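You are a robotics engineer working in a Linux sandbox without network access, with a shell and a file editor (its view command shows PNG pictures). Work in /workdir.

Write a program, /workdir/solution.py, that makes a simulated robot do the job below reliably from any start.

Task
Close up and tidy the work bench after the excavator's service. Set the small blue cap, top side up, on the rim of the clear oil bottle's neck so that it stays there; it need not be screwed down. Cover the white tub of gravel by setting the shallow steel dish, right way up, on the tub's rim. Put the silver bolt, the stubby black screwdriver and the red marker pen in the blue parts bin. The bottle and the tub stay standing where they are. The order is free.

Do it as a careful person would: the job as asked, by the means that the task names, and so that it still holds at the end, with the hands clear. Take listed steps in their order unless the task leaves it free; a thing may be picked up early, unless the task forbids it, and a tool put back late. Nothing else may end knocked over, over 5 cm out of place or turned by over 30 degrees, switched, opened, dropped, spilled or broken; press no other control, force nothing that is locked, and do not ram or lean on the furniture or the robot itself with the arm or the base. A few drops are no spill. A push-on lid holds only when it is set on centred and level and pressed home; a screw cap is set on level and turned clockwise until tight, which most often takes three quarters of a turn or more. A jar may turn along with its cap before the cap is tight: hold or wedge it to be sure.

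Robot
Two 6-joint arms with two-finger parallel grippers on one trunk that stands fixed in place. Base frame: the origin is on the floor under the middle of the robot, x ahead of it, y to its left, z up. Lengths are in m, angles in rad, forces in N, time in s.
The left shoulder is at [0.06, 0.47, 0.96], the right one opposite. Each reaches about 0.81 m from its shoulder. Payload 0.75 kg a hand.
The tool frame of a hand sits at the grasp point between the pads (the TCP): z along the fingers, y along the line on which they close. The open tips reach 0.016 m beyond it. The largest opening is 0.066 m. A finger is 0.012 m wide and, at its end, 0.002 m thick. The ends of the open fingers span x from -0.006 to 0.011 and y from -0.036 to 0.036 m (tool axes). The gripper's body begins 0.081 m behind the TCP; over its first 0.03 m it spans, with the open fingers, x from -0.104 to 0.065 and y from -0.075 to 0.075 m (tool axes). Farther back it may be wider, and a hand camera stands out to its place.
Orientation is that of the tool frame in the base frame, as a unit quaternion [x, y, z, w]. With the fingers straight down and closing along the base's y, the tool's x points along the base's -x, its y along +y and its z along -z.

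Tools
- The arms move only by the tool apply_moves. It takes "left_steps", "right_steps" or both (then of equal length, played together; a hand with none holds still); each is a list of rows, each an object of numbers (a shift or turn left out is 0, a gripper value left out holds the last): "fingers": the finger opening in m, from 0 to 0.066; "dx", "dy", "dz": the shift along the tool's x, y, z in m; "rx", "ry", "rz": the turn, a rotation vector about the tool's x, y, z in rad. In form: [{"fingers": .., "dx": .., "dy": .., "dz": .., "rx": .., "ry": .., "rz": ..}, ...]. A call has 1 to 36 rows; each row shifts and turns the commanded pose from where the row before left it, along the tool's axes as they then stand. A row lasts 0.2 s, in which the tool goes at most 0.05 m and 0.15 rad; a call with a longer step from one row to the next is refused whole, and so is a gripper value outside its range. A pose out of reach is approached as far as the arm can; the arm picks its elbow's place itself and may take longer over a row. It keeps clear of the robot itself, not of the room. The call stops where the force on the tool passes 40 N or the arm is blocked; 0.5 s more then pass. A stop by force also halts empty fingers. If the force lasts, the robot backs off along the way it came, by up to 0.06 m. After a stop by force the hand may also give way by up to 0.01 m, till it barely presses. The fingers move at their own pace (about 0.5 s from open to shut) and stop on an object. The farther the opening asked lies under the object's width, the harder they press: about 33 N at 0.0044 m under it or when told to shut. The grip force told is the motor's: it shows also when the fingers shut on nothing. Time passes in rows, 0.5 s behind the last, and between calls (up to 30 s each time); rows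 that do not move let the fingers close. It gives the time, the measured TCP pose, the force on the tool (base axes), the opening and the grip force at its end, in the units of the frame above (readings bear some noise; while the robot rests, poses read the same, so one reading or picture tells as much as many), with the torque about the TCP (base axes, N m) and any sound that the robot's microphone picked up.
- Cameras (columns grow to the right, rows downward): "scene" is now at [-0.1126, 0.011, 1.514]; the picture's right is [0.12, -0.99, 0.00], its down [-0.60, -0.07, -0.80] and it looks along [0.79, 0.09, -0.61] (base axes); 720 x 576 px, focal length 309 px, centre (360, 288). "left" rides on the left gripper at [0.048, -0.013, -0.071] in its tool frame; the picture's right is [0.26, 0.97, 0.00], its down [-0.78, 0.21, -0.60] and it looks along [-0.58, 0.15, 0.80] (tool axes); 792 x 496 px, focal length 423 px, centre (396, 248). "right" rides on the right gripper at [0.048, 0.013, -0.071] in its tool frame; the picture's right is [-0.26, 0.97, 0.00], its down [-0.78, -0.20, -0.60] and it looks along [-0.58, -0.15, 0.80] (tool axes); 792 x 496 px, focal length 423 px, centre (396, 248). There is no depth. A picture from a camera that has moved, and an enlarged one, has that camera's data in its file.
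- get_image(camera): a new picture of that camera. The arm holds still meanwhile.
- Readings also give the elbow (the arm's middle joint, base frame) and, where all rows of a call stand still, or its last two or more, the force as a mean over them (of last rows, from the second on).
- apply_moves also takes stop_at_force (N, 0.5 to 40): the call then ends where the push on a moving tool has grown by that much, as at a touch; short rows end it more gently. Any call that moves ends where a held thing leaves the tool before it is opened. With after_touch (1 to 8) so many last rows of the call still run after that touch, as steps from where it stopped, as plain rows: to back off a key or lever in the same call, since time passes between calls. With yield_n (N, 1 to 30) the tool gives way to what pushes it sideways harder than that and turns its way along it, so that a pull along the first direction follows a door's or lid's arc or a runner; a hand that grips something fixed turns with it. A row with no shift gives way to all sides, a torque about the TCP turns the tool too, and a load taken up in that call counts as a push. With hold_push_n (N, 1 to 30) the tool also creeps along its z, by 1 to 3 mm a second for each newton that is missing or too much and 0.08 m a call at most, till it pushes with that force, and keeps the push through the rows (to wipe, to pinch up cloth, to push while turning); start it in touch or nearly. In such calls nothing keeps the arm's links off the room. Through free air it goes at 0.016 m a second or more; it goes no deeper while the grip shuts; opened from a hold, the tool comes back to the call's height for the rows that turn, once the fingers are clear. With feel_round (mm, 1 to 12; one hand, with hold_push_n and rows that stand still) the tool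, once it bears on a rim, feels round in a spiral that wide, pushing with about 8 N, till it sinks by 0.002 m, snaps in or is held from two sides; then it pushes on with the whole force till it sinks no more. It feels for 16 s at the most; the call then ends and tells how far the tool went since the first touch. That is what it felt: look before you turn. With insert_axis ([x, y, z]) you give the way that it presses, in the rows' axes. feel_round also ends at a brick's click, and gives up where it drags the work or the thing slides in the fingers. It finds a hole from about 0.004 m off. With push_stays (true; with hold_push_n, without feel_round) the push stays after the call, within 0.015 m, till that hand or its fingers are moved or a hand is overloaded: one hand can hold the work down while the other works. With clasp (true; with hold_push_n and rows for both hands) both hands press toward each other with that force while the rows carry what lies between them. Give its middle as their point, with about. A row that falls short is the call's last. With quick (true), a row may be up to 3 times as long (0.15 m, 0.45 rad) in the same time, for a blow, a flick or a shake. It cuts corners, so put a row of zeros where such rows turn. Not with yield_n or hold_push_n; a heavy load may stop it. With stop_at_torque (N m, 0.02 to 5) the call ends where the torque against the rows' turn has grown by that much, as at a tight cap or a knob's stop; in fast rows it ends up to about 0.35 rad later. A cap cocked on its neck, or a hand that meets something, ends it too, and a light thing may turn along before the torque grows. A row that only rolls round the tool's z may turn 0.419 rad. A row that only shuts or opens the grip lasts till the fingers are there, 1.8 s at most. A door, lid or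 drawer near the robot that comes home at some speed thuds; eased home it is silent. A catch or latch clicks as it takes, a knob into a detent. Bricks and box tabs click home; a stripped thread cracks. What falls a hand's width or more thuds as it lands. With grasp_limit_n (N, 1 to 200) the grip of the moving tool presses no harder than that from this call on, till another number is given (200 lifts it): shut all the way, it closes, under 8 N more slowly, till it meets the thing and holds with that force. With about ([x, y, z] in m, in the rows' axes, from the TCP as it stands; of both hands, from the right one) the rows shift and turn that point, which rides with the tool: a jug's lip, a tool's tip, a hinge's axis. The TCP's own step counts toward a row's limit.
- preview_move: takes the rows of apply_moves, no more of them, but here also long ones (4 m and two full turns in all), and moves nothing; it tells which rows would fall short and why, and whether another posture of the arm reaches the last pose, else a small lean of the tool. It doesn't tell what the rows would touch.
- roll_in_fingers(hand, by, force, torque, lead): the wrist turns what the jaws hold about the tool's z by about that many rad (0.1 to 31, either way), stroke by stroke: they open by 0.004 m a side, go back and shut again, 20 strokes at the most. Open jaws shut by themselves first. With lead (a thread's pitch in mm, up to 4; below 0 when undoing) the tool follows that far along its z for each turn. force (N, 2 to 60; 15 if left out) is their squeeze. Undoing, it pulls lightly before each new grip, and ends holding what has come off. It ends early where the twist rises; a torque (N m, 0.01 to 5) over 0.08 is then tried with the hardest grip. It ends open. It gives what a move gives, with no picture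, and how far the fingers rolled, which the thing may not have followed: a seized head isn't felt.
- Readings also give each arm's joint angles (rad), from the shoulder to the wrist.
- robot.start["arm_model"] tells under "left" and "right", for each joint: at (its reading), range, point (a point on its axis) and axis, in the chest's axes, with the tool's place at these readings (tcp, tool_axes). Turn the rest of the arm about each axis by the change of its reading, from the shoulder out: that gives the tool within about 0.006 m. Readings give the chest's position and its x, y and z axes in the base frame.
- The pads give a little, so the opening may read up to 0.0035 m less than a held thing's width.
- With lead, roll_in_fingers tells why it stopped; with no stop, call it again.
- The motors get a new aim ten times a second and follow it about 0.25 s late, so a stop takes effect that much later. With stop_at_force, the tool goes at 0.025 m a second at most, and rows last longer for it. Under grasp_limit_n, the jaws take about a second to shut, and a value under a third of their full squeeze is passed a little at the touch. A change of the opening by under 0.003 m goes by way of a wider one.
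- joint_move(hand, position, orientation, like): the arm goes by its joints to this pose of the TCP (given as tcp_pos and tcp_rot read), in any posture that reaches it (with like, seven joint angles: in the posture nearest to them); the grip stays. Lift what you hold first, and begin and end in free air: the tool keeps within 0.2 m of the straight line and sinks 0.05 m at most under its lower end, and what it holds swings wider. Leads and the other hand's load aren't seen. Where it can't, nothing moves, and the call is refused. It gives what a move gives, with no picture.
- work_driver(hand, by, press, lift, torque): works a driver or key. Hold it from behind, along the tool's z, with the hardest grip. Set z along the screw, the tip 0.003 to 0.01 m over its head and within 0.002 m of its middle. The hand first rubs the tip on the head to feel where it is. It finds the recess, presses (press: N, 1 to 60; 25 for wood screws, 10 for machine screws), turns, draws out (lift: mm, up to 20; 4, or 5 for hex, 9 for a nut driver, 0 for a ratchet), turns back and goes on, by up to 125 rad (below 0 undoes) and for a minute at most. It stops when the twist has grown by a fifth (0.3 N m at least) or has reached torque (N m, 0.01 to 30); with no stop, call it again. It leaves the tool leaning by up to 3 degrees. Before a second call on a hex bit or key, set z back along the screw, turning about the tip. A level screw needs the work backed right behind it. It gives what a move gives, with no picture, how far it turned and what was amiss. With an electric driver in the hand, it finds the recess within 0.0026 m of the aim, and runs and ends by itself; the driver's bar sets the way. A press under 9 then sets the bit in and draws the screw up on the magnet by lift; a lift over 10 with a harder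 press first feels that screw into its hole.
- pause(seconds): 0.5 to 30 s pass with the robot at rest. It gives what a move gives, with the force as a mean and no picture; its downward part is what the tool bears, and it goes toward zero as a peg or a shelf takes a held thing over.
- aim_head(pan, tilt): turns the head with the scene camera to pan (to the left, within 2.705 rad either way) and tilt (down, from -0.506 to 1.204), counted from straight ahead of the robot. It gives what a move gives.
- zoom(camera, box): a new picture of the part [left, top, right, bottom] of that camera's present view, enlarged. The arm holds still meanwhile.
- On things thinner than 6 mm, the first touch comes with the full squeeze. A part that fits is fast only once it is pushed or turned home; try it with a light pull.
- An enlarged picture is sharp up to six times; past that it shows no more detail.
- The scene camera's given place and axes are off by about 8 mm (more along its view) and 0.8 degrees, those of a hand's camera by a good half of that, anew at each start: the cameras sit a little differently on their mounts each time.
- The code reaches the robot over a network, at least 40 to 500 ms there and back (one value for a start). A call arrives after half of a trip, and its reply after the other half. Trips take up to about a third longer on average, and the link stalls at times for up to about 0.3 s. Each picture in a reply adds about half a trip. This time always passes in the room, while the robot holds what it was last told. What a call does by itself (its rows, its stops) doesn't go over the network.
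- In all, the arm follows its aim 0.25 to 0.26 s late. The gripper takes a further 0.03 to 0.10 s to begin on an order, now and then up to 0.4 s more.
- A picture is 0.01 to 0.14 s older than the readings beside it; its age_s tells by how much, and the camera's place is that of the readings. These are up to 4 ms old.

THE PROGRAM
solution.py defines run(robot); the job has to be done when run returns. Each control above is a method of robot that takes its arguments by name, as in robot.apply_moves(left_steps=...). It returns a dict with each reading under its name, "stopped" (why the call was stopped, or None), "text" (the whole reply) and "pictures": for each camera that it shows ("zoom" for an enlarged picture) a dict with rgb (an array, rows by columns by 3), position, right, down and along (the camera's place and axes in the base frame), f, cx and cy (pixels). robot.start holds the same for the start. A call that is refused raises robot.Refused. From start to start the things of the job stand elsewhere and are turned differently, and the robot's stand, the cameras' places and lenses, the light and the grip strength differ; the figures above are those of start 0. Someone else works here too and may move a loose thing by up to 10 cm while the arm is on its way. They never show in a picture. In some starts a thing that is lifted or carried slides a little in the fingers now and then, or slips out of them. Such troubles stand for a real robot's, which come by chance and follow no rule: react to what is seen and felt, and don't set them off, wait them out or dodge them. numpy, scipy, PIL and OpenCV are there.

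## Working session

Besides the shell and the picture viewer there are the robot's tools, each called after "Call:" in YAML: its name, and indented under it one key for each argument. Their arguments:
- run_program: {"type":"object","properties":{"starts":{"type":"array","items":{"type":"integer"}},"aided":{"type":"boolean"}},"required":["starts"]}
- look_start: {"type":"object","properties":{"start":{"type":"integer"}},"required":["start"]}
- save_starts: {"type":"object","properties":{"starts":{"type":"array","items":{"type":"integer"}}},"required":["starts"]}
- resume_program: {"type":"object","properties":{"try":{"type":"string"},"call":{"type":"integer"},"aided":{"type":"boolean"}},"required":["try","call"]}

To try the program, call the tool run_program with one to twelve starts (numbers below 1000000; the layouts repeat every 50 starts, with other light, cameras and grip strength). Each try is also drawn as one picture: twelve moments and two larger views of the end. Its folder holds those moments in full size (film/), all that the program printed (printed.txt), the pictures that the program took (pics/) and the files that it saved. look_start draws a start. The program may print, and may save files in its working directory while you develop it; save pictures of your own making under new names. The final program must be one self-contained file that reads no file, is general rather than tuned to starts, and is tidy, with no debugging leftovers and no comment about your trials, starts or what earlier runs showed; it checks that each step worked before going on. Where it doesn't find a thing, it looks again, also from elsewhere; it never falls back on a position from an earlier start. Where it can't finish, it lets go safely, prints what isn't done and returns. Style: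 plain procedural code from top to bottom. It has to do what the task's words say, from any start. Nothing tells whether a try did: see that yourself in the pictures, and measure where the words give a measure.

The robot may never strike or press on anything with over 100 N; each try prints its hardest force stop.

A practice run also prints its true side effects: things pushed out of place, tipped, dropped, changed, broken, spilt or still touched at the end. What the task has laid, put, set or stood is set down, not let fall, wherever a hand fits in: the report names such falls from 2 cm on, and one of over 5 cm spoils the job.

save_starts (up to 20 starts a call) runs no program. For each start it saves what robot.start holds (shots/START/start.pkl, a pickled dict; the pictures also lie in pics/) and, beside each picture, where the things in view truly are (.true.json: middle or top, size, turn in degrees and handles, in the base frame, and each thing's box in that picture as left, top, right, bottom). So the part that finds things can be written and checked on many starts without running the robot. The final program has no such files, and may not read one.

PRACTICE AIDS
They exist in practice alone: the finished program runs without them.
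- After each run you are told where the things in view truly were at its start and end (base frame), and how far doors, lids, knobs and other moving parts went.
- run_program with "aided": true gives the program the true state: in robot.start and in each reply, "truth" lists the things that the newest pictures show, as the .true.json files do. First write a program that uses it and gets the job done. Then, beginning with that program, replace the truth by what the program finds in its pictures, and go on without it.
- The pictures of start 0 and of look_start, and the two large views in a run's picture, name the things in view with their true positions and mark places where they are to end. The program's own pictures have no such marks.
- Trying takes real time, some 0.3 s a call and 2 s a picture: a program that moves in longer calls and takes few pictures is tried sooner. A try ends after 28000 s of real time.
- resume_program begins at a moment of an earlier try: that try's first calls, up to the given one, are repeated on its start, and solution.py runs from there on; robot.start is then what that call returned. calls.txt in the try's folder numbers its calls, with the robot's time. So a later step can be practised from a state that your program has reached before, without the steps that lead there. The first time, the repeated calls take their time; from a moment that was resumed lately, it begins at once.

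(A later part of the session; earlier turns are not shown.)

```bash
cd /workdir && cat parts/p2_cam.py parts/p3_shape.py
```

```text
# ---------------------------------------------------------------- cameras and their calibration

MOUNT = {"left": frame([0.048, -0.0127, -0.071], rotation([-0.5436, -0.4189, 1.2644])),
         "right": frame([0.048, 0.0127, -0.071], rotation([-0.4482, -0.5828, 1.7590]))}
# The calibration holds shift and turn of the scene camera, then for each arm the offsets
# of its joints, shift and turn of its camera, and shift and turn of its foot.
ARM_PART = {"left": slice(6, 24), "right": slice(24, 42)}
CALIBRATION_SPREAD = np.array([0.008] * 3 + [0.014] * 3 + 2 * (
    [0.01, 0.01, 0.015, 0.04, 0.04, 0.05] + [0.004] * 3 + [0.007] * 3 + [0.004, 0.003, 0.002, 0.006, 0.006, 0.001]))
FINGER_CORNER = np.array([0.0083, 0.001, 0.016])
FINGER = np.array([[-0.0025, 0, 0.016], [0.0085, 0, 0.016], [-0.0025, 0.0012, 0.016], [0.0085, 0.0012, 0.016],
                   [-0.021, 0.005, -0.06], [0.025, 0.006, -0.06], [-0.021, 0.032, -0.06], [0.025, 0.032, -0.06]])
KNUCKLE = np.array([[x, y, z] for y in (0.006, 0.028)
                    for x, z in ((0, -0.037), (0.02, -0.037), (0.026, -0.044), (0.029, -0.052), (0.029, -0.06))])
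CELL = 0.001
MAP_CORNER, MAP_SHAPE = np.array([0.95, 0.85]), (780, 1700)


def camera_of(picture):
    axes = np.stack([picture["right"], picture["down"], picture["along"]], 1)
    return SimpleNamespace(pose=frame(picture["position"], Rotation.from_matrix(axes).as_matrix()),
                           f=picture["f"], centre=np.array([picture["cx"], picture["cy"]]) - 0.5)


def project(camera, points):
    local = (points - camera.pose[:3, 3]) @ camera.pose[:3, :3]
    return camera.centre + camera.f * local[..., :2] / np.maximum(local[..., 2:], 0.005)


def on_level(camera, pixels, height=BENCH_Z):
    """Where the rays of these pixels meet a level plane."""
    rays = (np.asarray(pixels) - camera.centre) / camera.f @ camera.pose[:3, :2].T + camera.pose[:3, 2]
    return camera.pose[:3, 3] + rays * (height - camera.pose[2, 3]) / np.minimum(rays[..., 2:], -1e-3)


def mount_of(hand, calibration):
    numbers = calibration[ARM_PART[hand]]
    return frame(MOUNT[hand][:3, 3] + numbers[6:9], rotation(numbers[9:12]) @ MOUNT[hand][:3, :3])


def true_camera(S, shot, calibration=None):
    """The camera of a shot, corrected by the calibration."""
    calibration = S.calibration if calibration is None else calibration
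    pose = shot.given.pose
    if shot.hand is None:
        pose = frame(pose[:3, 3] + calibration[:3], rotation(calibration[3:6]) @ pose[:3, :3])
    else:
        pose = tool_for_reading(shot.hand, shot.q, calibration) @ shot.rest @ mount_of(shot.hand, calibration)
    return SimpleNamespace(pose=pose, f=shot.given.f, centre=shot.given.centre)


def scene_shot(S):
    """Enlarged scene pictures of the whole bench, joined into one."""
    rows = [[S.robot.zoom(camera="scene", box=[left, top, left + 180, top + 144])["pictures"]["zoom"]
             for left in range(0, 720, 180)] for top in (144, 288)]
    rgb = np.vstack([np.hstack([picture["rgb"] for picture in row]) for row in rows])
    return SimpleNamespace(hand=None, given=camera_of(rows[0][0]), rgb=rgb, seen=np.ones(rgb.shape[:2], bool))


def hand_shot(S, hand):
    picture = S.robot.get_image(camera=hand)["pictures"][hand]
    given, q = camera_of(picture), read_joints(S, hand)
    rest = np.linalg.inv(tool_at(hand, q)) @ given.pose @ np.linalg.inv(MOUNT[hand])
    return SimpleNamespace(hand=hand, given=given, rgb=picture["rgb"], seen=~finger_mask(S, hand), q=q, rest=rest,
                           gap=finger_gap(S, hand))


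def tool_camera(S, hand, calibration=None):
    """A hand's camera in the axes of its own tool."""
    camera = camera_of(S.robot.start["pictures"][hand])
    camera.pose = mount_of(hand, S.calibration if calibration is None else calibration)
    return camera


def finger_points(points, side, gap):
    return (points + [0, gap / 2, 0]) * [1, side, 1]


def outline_mask(camera, points, shape, margin=0):
    """The pixels that a convex body covers."""
    hull = cv2.convexHull(np.clip(project(camera, points), -2e4, 2e4).astype(np.float32))
    mask = cv2.fillConvexPoly(np.zeros(shape, np.uint8), np.round(hull).astype(np.int32), 1)
    if margin:
        cv2.polylines(mask, [np.round(hull).astype(np.int32)], True, 1, 2 * margin)
    return mask > 0


def finger_mask(S, hand):
    camera, shape = tool_camera(S, hand), S.robot.start["pictures"][hand]["rgb"].shape[:2]
    return np.any([outline_mask(camera, finger_points(part, side, finger_gap(S, hand)), shape, 4)
                   for side in (-1, 1) for part in (FINGER, KNUCKLE)], 0)


def fingertip_pixels(S, shots):
    """The outer corners of the open fingertips: what stays dark in all the shots."""
    camera, gap = tool_camera(S, shots[0].hand), shots[0].gap
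    light = blur(np.max([shot.rgb.max(2) for shot in shots], 0), 0.7)
    found = []
    for side in (-1, 1):
        tip, beyond = project(camera, finger_points(FINGER_CORNER + [[0, 0, 0], [0.002, -0.0005, 0.002]], side, gap))
        rows, columns = np.mgrid[:light.shape[0], :light.shape[1]]
        near = np.hypot(columns - tip[0], rows - tip[1]) < 90
        dark = morph(light < np.percentile(light[near], [5, 80]).mean(), cv2.MORPH_OPEN, 3)
        labels = cv2.connectedComponents(dark.astype(np.uint8))[1]
        finger = near & dark & (labels == np.bincount(labels[near & dark]).argmax())
        pixels = np.c_[columns[finger], rows[finger]]
        ahead = pixels @ unit(beyond - tip)
        found.append(pixels[ahead > ahead.max() - 1].mean(0))
    return SimpleNamespace(shot=shots[0], pixels=np.array(found))


def cell_points(view, cells):
    """Bench points of a top view's cells (column, row)."""
    cells = np.asarray(cells, float)
    return np.concatenate([view.corner - cells[..., ::-1] * CELL, np.full(cells.shape[:-1] + (1,), BENCH_Z)], -1)


def top_view(S, shot):
    """A shot redrawn on the bench's plane, with far things at the top."""
    camera = true_camera(S, shot)
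    rows, columns = np.nonzero(shot.seen[::8, ::8])
    points = on_level(camera, 8 * np.c_[columns, rows])[:, :2]
    reach = 2.2 * (camera.pose[2, 3] - BENCH_Z)
    points = np.clip(points, camera.pose[:2, 3] - reach, camera.pose[:2, 3] + reach)
    cells = np.clip((MAP_CORNER - points) / CELL, 0, MAP_SHAPE).astype(int)
    first = np.minimum(cells.min(0), np.array(MAP_SHAPE) - 16)
    size = np.maximum(cells.max(0) - first, 16)
    view = SimpleNamespace(shot=shot, camera=camera, first=first, corner=MAP_CORNER - first * CELL)
    points = cell_points(view, np.stack(np.meshgrid(np.arange(size[1]), np.arange(size[0])), -1))
    pixels = project(camera, points).astype(np.float32)
    view.rgb = cv2.remap(shot.rgb, pixels, None, cv2.INTER_LINEAR).astype(np.float32)
    view.seen = cv2.remap(shot.seen.astype(np.uint8) * 255, pixels, None, cv2.INTER_LINEAR) == 255
    view.seen &= length(points[..., :2] - camera.pose[:2, 3]) < reach
    return view


def blur(image, sigma):
    return cv2.GaussianBlur(image.astype(np.float32), (0, 0), sigma)


def masked_blur(image, mask, sigma):
    return blur(image * mask, sigma) / np.maximum(blur(mask, sigma), 1e-3)


def morph(mask, operation, size):
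    kernel = cv2.getStructuringElement(cv2.MORPH_ELLIPSE, (size, size))
    return cv2.morphologyEx(mask.astype(np.uint8), operation, kernel) > 0


def tones(rgb):
    """Brightness, blue against red and green against both, on a log scale."""
    red, green, blue = np.moveaxis(np.log(rgb + 4.0), -1, 0)
    return np.stack([(red + green + blue) / 3, blue - red, green - (red + blue) / 2], -1)


def bench_grain(view):
    """The mottling of the bare bench top in a view, and where the bench is bare."""
    tone = tones(blur(view.rgb, 1.0))
    light = blur(tone[..., 0], 1.5)
    smooth = view.seen & (np.hypot(*np.gradient(light)) < 0.02)
    greyish = smooth & (light > np.log(55)) & (np.abs(tone[..., 1] - 0.17) < 0.28)
    if greyish.sum() < 2000:
        return np.zeros_like(light), np.zeros_like(smooth)
    bare = smooth & (np.abs(tone - np.median(tone[greyish], 0)) < [0.4, 0.08, 0.04]).all(-1)
    bare = morph(morph(bare, cv2.MORPH_ERODE, 7), cv2.MORPH_OPEN, 15)
    grain = masked_blur(tone[..., 0], bare, 1.2) - masked_blur(tone[..., 0], bare, 5)
    grain = (grain - masked_blur(grain, bare, 5)) * bare
    return grain / np.sqrt(masked_blur(grain ** 2, bare, 12) + 0.002 ** 2), bare


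def on_map(view, values):
    (top, left), (rows, columns) = view.first, values.shape
    whole = np.zeros(MAP_SHAPE, values.dtype)
    whole[top:top + rows, left:left + columns] = values
    return whole


def draw_map(S):
    """From the scene picture: the bench's mottling, which hand pictures are matched to, its extent and what is bare."""
    view = top_view(S, S.scene)
    grain, bare = (on_map(view, values) for values in bench_grain(view))
    labels = cv2.connectedComponents(bare.astype(np.uint8))[1]
    top = bare & (np.bincount(labels.ravel())[labels] > 4000)
    bench = cv2.fillConvexPoly(np.zeros(MAP_SHAPE, np.uint8), cv2.convexHull(cv2.findNonZero(top.astype(np.uint8))), 1)
    S.map = SimpleNamespace(grain=grain, bare=bare, bench=morph(bench, cv2.MORPH_DILATE, 15), corner=MAP_CORNER, camera=view.camera)


def map_value(values, points):
    rows, columns = np.moveaxis(np.clip((MAP_CORNER - points[..., :2]) / CELL, 0, np.subtract(MAP_SHAPE, 1)).astype(int), -1, 0)
    return values[rows, columns]


def match_grain(S, view, reach):
    """Patches of bench that a hand's view shares with the map: cells in the map, here and there."""
    half, found = 22, []
    grain, bare = bench_grain(view)
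    padded = np.pad(S.map.grain, reach)
    step = int(np.clip(np.sqrt(bare.sum() / 120), 10, 40))
    for row, column in zip(*grid(*(np.arange(half, size - half, step) for size in bare.shape))):
        window = np.s_[row - half:row + half + 1, column - half:column + half + 1]
        patch, weight = grain[window], bare[window].astype(np.float32)
        if weight.mean() < 0.65:
            continue
        top, left = view.first + (row - half, column - half)
        area = padded[top:top + 2 * (half + reach) + 1, left:left + 2 * (half + reach) + 1]
        energy = np.maximum(cv2.matchTemplate(area ** 2, weight, cv2.TM_CCORR), 0.4 * weight.sum())
        fit = cv2.matchTemplate(area, patch, cv2.TM_CCORR) / np.sqrt(energy * (patch ** 2).sum() + 1e-6)
        _, best, _, (i, j) = cv2.minMaxLoc(fit)
        if best > 0.4 and 0 < min(i, j) and max(i, j) < 2 * reach:
            here = np.array([left, top]) + half
            slip = np.array([i + peak_offset(*fit[j, i - 1:i + 2]), j + peak_offset(*fit[j - 1:j + 2, i])]) - reach
            found.append((here, here + slip))
    return np.array(found).reshape(-1, 2, 2)


def peak_offset(before, peak, after):
    return (before - after) / np.minimum(2 * (before + after - 2 * peak), -1e-9)


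def tie_to_map(S, shot, reach):
    """Pixels of a hand's shot and of the scene picture that show the same spots of the bench."""
    view = top_view(S, shot)
    pairs = match_grain(S, view, reach)
    if len(pairs) < 8:
        return None
    here, there = pairs[:, 0].astype(np.float32), pairs[:, 1].astype(np.float32)
    _, agree = cv2.estimateAffine2D(here, there, ransacReprojThreshold=1.0 + reach / 20, maxIters=3000)
    keep = np.flatnonzero(agree) if agree is not None else []
    if len(keep) < max(8, 0.25 * len(pairs)):
        return None
    keep = keep[np.linspace(0, len(keep) - 1, min(len(keep), 40)).astype(int)]
    return SimpleNamespace(shot=shot, pixels=project(view.camera, cell_points(S.map, here[keep])),
                           scene_pixels=project(S.map.camera, cell_points(S.map, there[keep])))


def calibration_misfit(calibration, S):
    scene = true_camera(S, S.scene, calibration)
    misfit = [calibration / CALIBRATION_SPREAD]
    for tie in S.ties:
        seen = on_level(true_camera(S, tie.shot, calibration), tie.pixels)
        misfit.append((seen - on_level(scene, tie.scene_pixels))[:, :2].ravel() / 0.002)
    for tips in S.fingertips:
        corners = np.array([finger_points(FINGER_CORNER, side, tips.shot.gap) for side in (-1, 1)])
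        misfit.append((project(tool_camera(S, tips.shot.hand, calibration), corners) - tips.pixels).ravel())
    return np.concatenate(misfit)


def refit_calibration(S):
    S.calibration = least_squares(calibration_misfit, S.calibration, args=(S,), loss="soft_l1",
                                  x_scale=CALIBRATION_SPREAD, max_nfev=6).x


# ---------------------------------------------------------------- the things and their shapes
# A thing's pose has its origin under its middle, z up and x along its length.

GOALS = {"marker": "bin", "screwdriver": "bin", "bolt": "bin", "dish": "tub", "cap": "bottle"}
RODS = ("marker", "screwdriver", "bolt")
AXIS_HEIGHT = {"marker": 0.009, "screwdriver": 0.0165, "bolt": 0.0065}
# Turned shapes as rings: place along the axis and radius.
RINGS = {
    "cap": [(0, 0.017), (0.016, 0.017)],
    "bottle": [(0, 0.034), (0.125, 0.034), (0.165, 0.018), (0.188, 0.015)],
    "neck": [(-0.017, 0.017), (0, 0.015)],
    "dish": [(0, 0.06), (0.02, 0.067), (0.042, 0.075)],
    "tub": [(0, 0.05), (0.085, 0.058)],
    "marker": [(x, 0.009) for x in np.linspace(-0.0675, 0.0675, 8)],
    "screwdriver": [(-0.0475, 0.012), (-0.035, 0.0165), (-0.015, 0.0165), (0.005, 0.013), (0.025, 0.003), (0.0475, 0.003)],
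    "bolt": [(-0.029, 0.009), (-0.022, 0.009), (-0.005, 0.005), (0.012, 0.005), (0.029, 0.005)]}
BIN_HALF, BIN_INSIDE, BIN_HEIGHT, BIN_LIP = np.array([0.1175, 0.075]), np.array([0.106, 0.069]), 0.125, 0.068
# How high a thing's foot rests in each goal, and by how much the dish and the cap sink past their rims.
SEAT_Z = {"bench": BENCH_Z, "bin": BENCH_Z + 0.004, "tub": BENCH_Z + 0.075, "bottle": BENCH_Z + 0.179}
SINK = 0.009
# What the arms keep clear of, as prisms: x, y, half length, half width, rounding and height.
PRISMS = {
    "cap": [(0, 0, 0, 0, 0.017, 0.016)],
    "bottle": [(0, 0, 0, 0, 0.04, 0.15), (0, 0, 0, 0, 0.026, 0.19)],
    "dish": [(0, 0, 0, 0, 0.075, 0.042)],
    "tub": [(0, 0, 0, 0, 0.06, 0.086)],
    "marker": [(0, 0, 0.059, 0, 0.009, 0.018)],
    "screwdriver": [(-0.021, 0, 0.01, 0, 0.0165, 0.033), (0.025, 0, 0.02, 0, 0.003, 0.02)],
    "bolt": [(0, 0, 0.021, 0, 0.008, 0.016)],
    "bin": [(0, 0.073, 0.1175, 0.002, 0, BIN_HEIGHT), (0, -0.073, 0.1175, 0.002, 0, BIN_HEIGHT),
            (-0.112, 0, 0.0055, 0.075, 0, BIN_HEIGHT), (0.113, 0, 0.0045, 0.075, 0, BIN_LIP)]}


def standing(x, y, yaw=0.0, z=BENCH_Z):
    x, y, yaw, z = np.broadcast_arrays(x, y, yaw, z)
    return frame(np.stack([x, y, z], -1), turn(2, yaw))


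def ring(name, count, place, radius, squareness=0.0, lift=0.0):
    """Points on a circle round a thing's axis."""
    angles = np.linspace(0, 2 * np.pi, count, endpoint=False)
    points = heading(angles) * radius * (1 + squareness * np.sin(2 * angles[:, None]) ** 2) + [0, 0, place]
    return points[:, [2, 0, 1]] + [0, 0, AXIS_HEIGHT[name] + lift] if name in RODS else points


def surface_points(name):
    if name == "bin":
        return np.stack(grid(BIN_HALF[0] * np.array([-1, 1]), BIN_HALF[1] * np.array([-1, 1]), [0, BIN_HEIGHT]), -1)
    return np.concatenate([ring(name, 8 if name in RODS else 24, *size) for size in RINGS[name]])


def beside(prism, pose, points):
    """Level distance of points from the side of a thing's prism."""
    local = (points - pose[:2, 3]) @ turn(2, np.arctan2(pose[1, 0], pose[0, 0]))[:2, :2]
    return length(excess(np.abs(local - prism[:2]) - prism[2:4])) - prism[4]


def random_tries(low, high, count):
    return np.random.default_rng(0).uniform(low, high, (count, len(low)))


def search(cost, tries, low, high, chains=64, rounds=5, stride=0.12):
    """The cheapest numbers in a box: the best of some tries, bettered by ever finer random steps."""
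    random, span, brood = np.random.default_rng(0), np.subtract(high, low), 6
    if len(tries) == 0:
        return np.array(low, float), np.inf
    costs = np.nan_to_num(cost(tries), nan=np.inf, posinf=np.inf)
    while chains > 1:
        best = np.argsort(costs)[:chains]
        tries, costs = tries[best], costs[best]
        for _ in range(rounds):
            shape = (len(tries), brood, len(span))
            steps = random.normal(size=shape) * (random.random(shape) < 0.6) * random.uniform(0.1, 1, shape[:2] + (1,))
            fresh = np.clip(tries[:, None] + steps * stride * span, low, high)
            fresh_costs = np.nan_to_num(cost(fresh.reshape(-1, len(span))), nan=np.inf, posinf=np.inf).reshape(shape[:2])
            pick = np.arange(len(tries)), fresh_costs.argmin(1)
            better = fresh_costs[pick] < costs
            tries[better], costs[better] = fresh[pick][better], fresh_costs[pick][better]
        chains, brood, stride = chains // 2, 2 * brood, 0.65 * stride
    return tries[costs.argmin()], costs.min()
```

```bash
cd /workdir && cat parts/p4_find.py parts/p4_track.py
```

```text
# ---------------------------------------------------------------- finding things in pictures

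# A paint tells how the tones change toward the inside of an outline, and whether the other way counts too.
PAINTS = {"blue": (0, 1, 0, 0), "hole": (0, -1, 0, 0), "red": (0, -0.5, -0.5, 0), "amber": (0, -2, 0, 0),
          "dark": (-1, -2, 0, 0), "bright": (1, 0, 0, 0), "pale": (0.7, -3, 0, 0), "line": (1, 0, 0, 1)}


def turned(name, paint, *rings):
    """A convex part of a thing, spanned by rings round its axis."""
    return SimpleNamespace(paint=paint, solid=len(rings) > 1, points=np.concatenate([ring(name, 48, *r) for r in rings]))


def slab(paint, *levels):
    """A convex part of a thing, spanned by rectangles: height, x from and to, y from and to."""
    points = np.array([(x, y, level[0]) for level in levels for x in level[1:3] for y in level[3:]])
    return SimpleNamespace(paint=paint, solid=len(levels) > 1, points=points)


PARTS = {
    "cap": [turned("cap", "blue", (0, 0.0167), (0.0155, 0.0167), (0.016, 0.0161)),
            turned("cap", "line", (0.0151, 0.0162))],
    "bottle": [turned("bottle", "amber", (0, 0.0287), (0.004, 0.0337), (0.1304, 0.0337), (0.1643, 0.0155)),
               turned("bottle", "blue", (0.1706, 0.0169), (0.1721, 0.0169)), turned("bottle", "hole", (0.172, 0.0136))],
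    "neck": [turned("neck", "blue", (-0.0174, 0.0169), (-0.0159, 0.0169)), turned("neck", "hole", (-0.016, 0.0136))],
    "dish": [turned("dish", "line", (0.0413, 0.0749)), turned("dish", "line", (0.012, 0.0639)),
             turned("dish", None, (0, 0.055), (0.012, 0.065), (0.0413, 0.0749))],
    "tub": [turned("tub", "pale", (0, 0.0501), (0.0856, 0.0579)), turned("tub", "line", (0.0856, 0.0577))],
    "marker": [turned("marker", "bright", (-0.0586, 0.0084), (0.0193, 0.0084)),
               turned("marker", "red", (0.0217, 0.0091), (0.0675, 0.0085)),
               turned("marker", "red", (-0.0664, 0.0083), (-0.0586, 0.0084))],
    "screwdriver": [turned("screwdriver", "dark", (-0.0482, 0.004), (-0.0435, 0.015, 0.07), (-0.0394, 0.0172, 0.07),
                           (-0.019, 0.0165, 0.07), (-0.005, 0.012, 0.1)),
                    turned("screwdriver", "dark", (-0.007, 0.012, 0.1), (0.001, 0.0133, 0.1), (0.003, 0.011)),
                    turned("screwdriver", "bright", (0.004, 0.002), (0.033, 0.002)),
                    turned("screwdriver", "dark", (0.033, 0.0028), (0.043, 0.0027), (0.048, 0.001))],
    "bolt": [turned("bolt", "bright", (-0.024, 0.0042, 0, 0.0014), (0.0261, 0.0035)),
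             slab("bright", (0.0169, -0.029, -0.0228, -0.005, 0.005)),
             turned("bolt", None, (-0.029, 0.009, 0, 0.002), (-0.0228, 0.009, 0, 0.002))],
    "bin": [slab("blue", (0, -0.112, 0.114, -0.071, 0.071), (0.0655, -0.112, 0.118, -0.071, 0.071)),
            slab("blue", (0, -0.112, -0.11, -0.071, 0.071), (0.124, -0.114, -0.112, -0.074, 0.074)),
            slab("blue", (0, -0.112, 0.114, 0.062, 0.071), (0.124, -0.114, 0.117, 0.066, 0.074)),
            slab("blue", (0, -0.112, 0.114, -0.071, -0.062), (0.124, -0.114, 0.117, -0.074, -0.066))]}
# The step of the search for each thing, and the score from which it counts as seen.
STEP = {"cap": 0.004, "bottle": 0.005, "neck": 0.004, "dish": 0.005, "tub": 0.005, "marker": 0.006,
        "screwdriver": 0.006, "bolt": 0.004, "bin": 0.012}
SEEN_FROM = {"cap": 0.6, "bottle": 0.55, "neck": 0.7, "dish": 0.53, "tub": 0.55, "marker": 0.7,
             "screwdriver": 0.6, "bolt": 0.56, "bin": 0.66}
CLEAR_EDGE, CHANCE_SCORE = 0.06, 0.35


def size_of(name):
    return np.ptp(surface_points(name), axis=0)


def outline(name, eye, count):
    """Some points, outward normals and paints along the outlines that a thing shows to an eye, in its own axes."""
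    look, spacing = unit(-eye), np.pi * size_of(name)[:2].mean() / count
    across = unit(np.cross(look, [0.6, 0.8, 0] if abs(look[2]) > 0.5 else UP))
    shown = []
    for part in PARTS[name]:
        rays = part.points - eye
        flat = rays @ np.c_[across, np.cross(look, across)] * length(eye) / np.maximum(rays @ look, 0.005)[:, None]
        order = cv2.convexHull(flat.astype(np.float32), returnPoints=False)[:, 0]
        order = np.r_[order, order[0]]
        run = np.r_[0, np.cumsum(length(np.diff(flat[order], axis=0)))]
        marks = np.arange(min(spacing, run[-1]) / 2, run[-1], spacing)
        sides = unit(np.cross(rays[order[1:]], rays[order[:-1]]))
        points = np.stack([np.interp(marks, run, values) for values in part.points[order].T], -1)
        shown.append(SimpleNamespace(paint=part.paint, solid=part.solid, sides=sides, distance=length(rays.mean(0)),
                                     points=points, normals=sides[np.searchsorted(run, marks) - 1]))
    samples = []
    for a in (part for part in shown if part.paint):
        keep = np.ones(len(a.points), bool)
        for b in shown:
            if a is not b and a.solid and b.solid and (b.distance < a.distance or b.paint == a.paint):
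                keep &= ((a.points - eye) @ b.sides.T).max(1) > -0.0003
        samples.append((a.points[keep], a.normals[keep], np.repeat(a.paint, keep.sum())))
    return [np.concatenate(values) for values in zip(*samples)]


def sight(S, shot):
    """A shot made ready for the search: its tones and the tone of the bare bench."""
    view = SimpleNamespace(hand=shot.hand, camera=true_camera(S, shot), tone=tones(blur(shot.rgb, 0.6)), seen=shot.seen, bench=None)
    bench = tones_at(screened(view, {}), cell_points(S.map, 8 * np.argwhere(S.map.bare[::8, ::8])[:, ::-1]))
    bench = bench[np.isfinite(bench[:, 0])]
    view.bench = np.median(bench, 0) if len(bench) > 20 else None
    return view


def screened(view, things):
    """A view with NaN for what the fingers and these things cover."""
    seen = view.seen.copy()
    for name, pose in things.items():
        for part in PARTS[name]:
            seen &= ~outline_mask(view.camera, carry(pose, part.points), seen.shape, 2)
    return SimpleNamespace(**{**vars(view), "seen": seen, "tone": np.where(seen[..., None], view.tone, np.nan)})


def tones_at(view, points):
    pixels = project(view.camera, points).astype(np.float32).reshape(-1, 2)
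    padded = np.resize(pixels, (len(pixels) // 1000 + 1, 1000, 2))
    found = cv2.remap(view.tone, padded, None, cv2.INTER_LINEAR, borderValue=(np.nan,) * 3)
    return found.reshape(-1, 3)[:len(pixels)].reshape(points.shape)


def eye_of(view, poses):
    return carry(np.linalg.inv(poses), view.camera.pose[None, :3, 3])[..., 0, :]


def edge_maps(tone, paint, spread=2):
    """For each of twelve directions, how clear an edge of a paint faces that way within some pixels."""
    down, right = (np.nan_to_num(-2.5 * slope) for slope in np.gradient(blur(tone @ np.float32(paint[:3]), 0.6)))
    size = np.hypot(down, right) + 1e-6
    clearness = size / (0.5 * size + 0.5 * cv2.dilate(size, np.ones((4 * spread + 1,) * 2)) + CLEAR_EDGE)
    maps = np.full((12, tone.shape[0] + 2, tone.shape[1] + 2), np.nan, np.float32)
    for layer, (x, y, _) in zip(maps, np.float32(heading(np.arange(12) * np.pi / 6))):
        facing = (x * right + y * down) / size
        facing = np.square(np.square(facing if paint[3] else excess(facing)))
        layer[1:-1, 1:-1] = blur(cv2.dilate(clearness * facing, np.ones((2 * spread - 1,) * 2)), 0.5 * spread) + 0 * tone[..., 0]
    return maps


def likely_places(view, name, places, count):
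    """The places at which something of a thing's main colour stands out most from what is round it."""
    levels = places[:, None] + np.array([[0.5], [0.8]]) * size_of(name)[2] * UP
    around = levels[:, :1] + 0.9 * size_of(name)[1] * heading(np.arange(12) * np.pi / 6)
    inside, outside = (tones_at(view, points) @ np.float32(PAINTS[PARTS[name][0].paint][:3]) for points in (levels, around))
    stands_out = np.median(np.nan_to_num(np.fmax(*inside.T)[:, None] - outside, nan=0.1), 1)
    return places[np.argsort(-stands_out)[:count]]


def rough_poses(view, name, places, count):
    """The few poses, with the thing lying at one of some places, that agree best with a picture."""
    step, size = STEP[name], size_of(name)
    places = places[np.isfinite(tones_at(view, places[:, None] + np.array([[0], [size[2]]]) * UP)).any((1, 2))]
    if len(places) == 0:
        return []
    yaws = np.arange(0, 2 * np.pi, 3 * step / size[0]) if name in RODS + ("bin",) else np.zeros(1)
    if len(yaws) > 1:
        places = likely_places(view, name, places, 60000 // len(yaws))
    poses = standing(*places[:, :2].T[..., None], yaws, places[:, 2:]).reshape(-1, 4, 4)
    poses = poses @ standing(-PARTS[name][0].points[:, 0].mean(), 0, 0, 0)
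    eyes, scores = eye_of(view, poses), np.zeros(len(poses))
    scale = min(1, 3.5 * np.median(length(eyes)) / (step * view.camera.f))
    tone = cv2.resize(view.tone, None, fx=scale, fy=scale, interpolation=cv2.INTER_AREA)
    kinds = sorted({part.paint for part in PARTS[name] if part.paint})
    maps = np.array([edge_maps(tone, PAINTS[kind]) for kind in kinds])
    groups = np.round(3 * unit(eyes)) @ [1, 8, 64]
    for group in np.unique(groups):
        points, normals, paints = outline(name, eyes[groups == group].mean(0), 36)
        on, off = (scale * project(view.camera, carry(poses[groups == group], p)) for p in (points, points + 0.001 * normals))
        facing = np.round(np.arctan2(*np.moveaxis(off - on, -1, 0)[::-1]) * 6 / np.pi).astype(int) % 12
        columns, rows = np.moveaxis(np.clip(on + 1 + scale / 2, 0, np.array(maps.shape[:1:-1]) - 1).astype(int), -1, 0)
        scores[groups == group] = np.nan_to_num(maps[np.searchsorted(kinds, paints), facing, rows, columns], nan=0.2).mean(1)
    best, marks = [], carry(poses, np.array([[0, 0, 0], [size[0] / 4, 0, 0]]))
    while len(best) < count and scores.max() > 0:
        best.append(poses[scores.argmax()])
        scores[length(marks - marks[scores.argmax()]).max(1) < 2.5 * step] = 0
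    return best


def moved(pose, twists):
    """A pose shifted and turned in its own axes."""
    return pose @ frame(twists[..., :3], rotation(twists[..., 3:]))


def edge_profiles(view, name, pose, reach):
    """The outline of a thing, and how clear an edge of the right kind is at each distance from it."""
    eye = eye_of(view, pose)
    points, normals, paints = outline(name, eye, 100)
    paints = np.float32([PAINTS[paint] for paint in paints])
    width = max(STEP[name] / 7, 0.9 * length(eye) / view.camera.f)
    offsets = np.arange(-int(3 * reach / width), int(3 * reach / width) + 1) * width / 3
    values = (tones_at(view, carry(pose, points + offsets[:, None, None] * normals)) * paints[:, :3]).sum(-1)
    change = -gaussian_filter1d(values, 3, axis=0, order=1, truncate=2.5) * 3 * np.sqrt(2 * np.pi)
    strength = excess(change) + paints[:, 3] * excess(-change)
    return points, normals, offsets, strength / (0.5 * strength + 0.5 * np.fmax.reduce(strength) + CLEAR_EDGE)


def fit_pose(view, name, pose, freedom):
    """The pose near a guess whose outline lies best on a picture's edges, with its score and the share in sight.

    The rows of freedom are the largest shifts and turns tried, in the thing's axes."""
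    for span in (1.0, 0.4):
        points, normals, offsets, profiles = edge_profiles(view, name, pose, np.abs(freedom[:, :3]).max() + 2 * STEP[name])
        effects = freedom @ np.c_[normals, np.cross(points, normals)].T
        filled, seen = np.nan_to_num(profiles), np.isfinite(profiles[len(offsets) // 2])

        def cost(numbers):
            place = np.clip((numbers @ effects - offsets[0]) / (offsets[1] - offsets[0]), 0, len(offsets) - 1.001)
            below, samples = place.astype(int), np.arange(len(points))
            values = filled[below, samples] * (1 - place % 1) + filled[below + 1, samples] * (place % 1)
            return 0.004 * (numbers ** 2).sum(1) - values @ seen / max(seen.sum(), 10)

        high = np.full(len(freedom), span)
        numbers = search(cost, np.r_[random_tries(-high, high, 600), [0 * high]], -high, high, 8, 3)[0]
        best = minimize(lambda tried: cost(tried[None])[0], numbers, method="SLSQP", options={"eps": 0.002, "ftol": 1e-6})
        pose, total = moved(pose, best.x @ freedom), best.fun
    around = tones_at(view, carry(pose, points + (0.001 + 2 * STEP[name]) * normals)[seen])
    return SimpleNamespace(pose=pose, score=-total, share=seen.mean(), merit=seen.mean() * (-total - CHANCE_SCORE),
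                           on_bench=bench_share(view, around))


def bench_share(view, tone):
    """The share of some tones that are the bench's, in light or shade."""
    tone = tone[np.isfinite(tone[:, 0])]
    if view.bench is None or len(tone) == 0:
        return 1.0
    return np.mean((np.abs(tone - view.bench) < [0.65, 0.16, 0.08]).all(1))


def bench_freedom(name):
    """How a thing that lies on the bench may be off a rough pose; the screwdriver may tip forward."""
    step = 1.5 * STEP[name]
    freedom = np.diag([step, step, 0, 0, 0.12, 2 * step / size_of(name)[0]])
    freedom[4, [0, 2]] = -0.002, -0.002
    return freedom[[0, 1] + [5] * (name in RODS + ("bin",)) + [4] * (name == "screwdriver")]


def turn_bin_round(view, pose, former):
    """The bin's pose with its x toward the end whose wall has the label and the gap, which are not blue."""
    ends = sorted([pose, pose @ standing(0, 0, np.pi, 0)], key=lambda end: -end[:3, 0] @ former[:3, 0])
    wall = block((0.114, 0.114, 1), (-0.055, 0.055, 12), (0.03, 0.115, 12))
    blues = np.array([tones_at(view, carry(end, wall))[:, 1] for end in ends])
    others = np.sum(blues[:, np.isfinite(blues).all(0)] < 0.17 + (0.17 if view.bench is None else view.bench[1]), 1)
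    return ends[int(others[1] > others[0] + 3)]


# ---------------------------------------------------------------- keeping track of the things
# S.things holds the poses of the things that are known and not in a hand.

LARGE = ("bin", "tub", "bottle", "dish")
EXPECTED = 0.07
# The middle of the pads, and how far a gripped thing may be shifted and turned about it.
PAD, LOOSENESS = np.array([0.003, 0.0, 0.01]), np.array([0.008, 0.002, 0.006, 0.06, 0.2, 0.1])


def others(S, *names):
    return {other: pose for other, pose in S.things.items() if other not in names}


def support(S, name):
    """The goal of a thing if the thing lies in or on it, else the bench."""
    goal = GOALS.get(name)
    if name not in S.things or goal not in S.things:
        return "bench"
    place = (np.linalg.inv(S.things[goal]) @ S.things[name])[:3, 3]
    if goal == "bin":
        return goal if (np.abs(place[:2]) < BIN_HALF).all() else "bench"
    return goal if length(place[:2]) < 0.04 and place[2] > 0.04 else "bench"


def is_done(S, name):
    """Whether a thing lies in the bin, or level and centred in its rim."""
    goal = support(S, name)
    if goal in ("bench", "bin"):
        return goal == "bin"
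    pose = S.things[name]
    off, height = length((pose - S.things[goal])[:2, 3]), pose[2, 3] - SEAT_Z[goal]
    return off < (0.005 if name == "cap" else 0.012) and height < 0.006 and pose[2, 2] > np.cos(0.16)


def note(S, view, name, pose):
    """Record where a thing was seen; what lies in the bin goes along with it."""
    former = S.things.get(name, pose)
    if name == "bin":
        pose = turn_bin_round(view, pose, former)
        for rod in [rod for rod in RODS if support(S, rod) == name]:
            S.things[rod] = pose @ np.linalg.inv(former) @ S.things[rod]
    S.things[name] = pose


def displacement(name, pose, other):
    """How far a thing's middle, or one of its ends, lies from where it does in another pose."""
    ends = np.array([[-0.5, 0, 0], [0.5, 0, 0]]) * size_of(name) * (name in RODS + ("bin",))
    return length(carry(pose, ends) - carry(other, ends)).max()


def expect(S, view, name, freedom=None):
    """Fit a thing where it is known to be; tells whether it is there, and whether it is surely gone."""
    def distance(pose):
        return length(pose[:2, 3] - view.camera.pose[:2, 3])

    nearer = {other: pose for other, pose in others(S, name, support(S, name)).items()
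              if distance(pose) < distance(S.things[name]) and support(S, other) != "bin" or support(S, other) == name}
    fit = fit_pose(screened(view, nearer), name, S.things[name], bench_freedom(name) if freedom is None else freedom)
    fit.there = fit.share > 0.3 and fit.score > SEEN_FROM[name] - EXPECTED
    fit.gone = fit.share > 0.3 and not fit.there
    return fit


def track(S, view, name, freedom=None):
    """Better a thing's pose from a view; False if it is not seen there."""
    fit = expect(S, view, name, freedom)
    if fit.there:
        note(S, view, name, fit.pose)
    return fit.there


def find(S, views, name, places, good, within=None):
    """Search views for a thing at some places, and record the best of the good fits."""
    found = []
    for view in views:
        clear = screened(view, {} if name in LARGE else others(S, name, within))
        near = places[length(places - view.camera.pose[:3, 3]) < (0.5 if view.hand else np.inf)]
        fits = [fit_pose(clear, name, guess, bench_freedom(name)) for guess in rough_poses(clear, name, near, 6)]
        found += [(fit, clear) for fit in fits if good(fit)]
    if found:
        fit, clear = max(found, key=lambda pair: pair[0].merit)
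        note(S, clear, name, fit.pose)
    return bool(found)


def find_on_bench(S, views, name):
    """Search the front part of the bench, where the arms reach, for a thing."""
    places = np.stack(grid(np.arange(0.2, 0.85, STEP[name]), np.arange(-0.75, 0.65, STEP[name]), [BENCH_Z]), -1)
    depth = 0.45 if name in LARGE else 0.4
    places = places[map_value(S.map.bench, places) & ~map_value(S.map.bench, places - [depth, 0, 0])]
    return find(S, views, name, places,
                lambda fit: fit.share > 0.75 and fit.score > SEEN_FROM[name] and (name in LARGE or fit.on_bench > 0.65))


def find_nearby(S, view, name):
    """Search a view for a thing that has been pushed aside."""
    offsets = np.stack(grid(*[np.arange(-0.11, 0.11, STEP[name])] * 2, [0]), -1)
    return find(S, [view], name, S.things[name][:3, 3] + offsets, lambda fit: fit.share > 0.3 and fit.score > SEEN_FROM[name])


def find_in_bin(S, view):
    """Search the bin's floor for the small parts; those that were not seen there are forgotten."""
    expected = {rod: S.things.pop(rod) for rod in RODS if support(S, rod) == "bin"}
    for rod in RODS:
        if rod not in S.things:
            floor = np.stack(grid(*(np.arange(-half, half, STEP[rod]) for half in BIN_INSIDE), [SEAT_Z["bin"] - BENCH_Z]), -1)
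            least = SEEN_FROM[rod] - EXPECTED * (rod in expected)
            find(S, [view], rod, carry(S.things["bin"], floor), lambda fit: fit.share > 0.3 and fit.score > least, "bin")


def find_on_rim(S, view, name):
    """Look for the dish or the cap on its rim, level or cocked."""
    goal, clear = GOALS[name], screened(view, {})
    seat = standing(*S.things[goal][:2, 3], 0, SEAT_Z[goal])
    tilts = np.r_[[[0, 0, 0]], heading(np.arange(6) * np.pi / 3) * 0.006 / size_of(name)[0] * 2]
    freedom = np.diag([0.008, 0.008, 0.006, 0.15, 0.15, 0])[:5]
    fits = [fit_pose(clear, name, shifted(seat, 0.005 * tilt.any() * UP) @ frame([0, 0, 0], rotation(tilt)), freedom) for tilt in tilts]
    fit = max(fits, key=lambda fit: fit.merit)
    if fit.share > 0.3 and fit.score > SEEN_FROM[name]:
        note(S, view, name, fit.pose)
    else:
        S.things.pop(name, None)


def see_load(S, view, plan):
    """Measure how a thing sits in the fingers; gives its pose, and whether it was made out."""
    name, tool = plan.name, view.camera.pose @ np.linalg.inv(mount_of(plan.hand, S.calibration))
    clear = view if name == "cap" else screened(view, {})

    def fitted(hold, scale):
        axes, pad = hold[:3, :3].T, carry(hold, PAD[None])[0]
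        slides = np.r_[np.c_[axes, 0 * axes], np.c_[np.cross(pad, axes), axes]]
        return fit_pose(clear, name, tool @ np.linalg.inv(hold), slides * scale * LOOSENESS[:, None])

    fit = fitted(plan.hold, 1)
    if fit.score < SEEN_FROM[name] + EXPECTED:
        slips = [frame(PAD + [slide, 0, 0], turn(1, pivot)) @ frame(-PAD, np.eye(3))
                 for slide, pivot in zip(*grid([-0.008, 0, 0.008], [-0.6, -0.3, 0, 0.3, 0.6]))]
        fit = max([fitted(plan.hold @ slip, 1) for slip in slips], key=lambda other: other.score * (other.share > 0.2))
    fit = fitted(np.linalg.inv(fit.pose) @ tool, 0.5)
    if fit.share > 0.2 and fit.score > SEEN_FROM[name]:
        plan.hold = np.linalg.inv(fit.pose) @ tool
        S.load = carry(np.linalg.inv(plan.hold), surface_points(name))
    return tool @ np.linalg.inv(plan.hold), fit.share > 0.2 and fit.score > SEEN_FROM[name]
```

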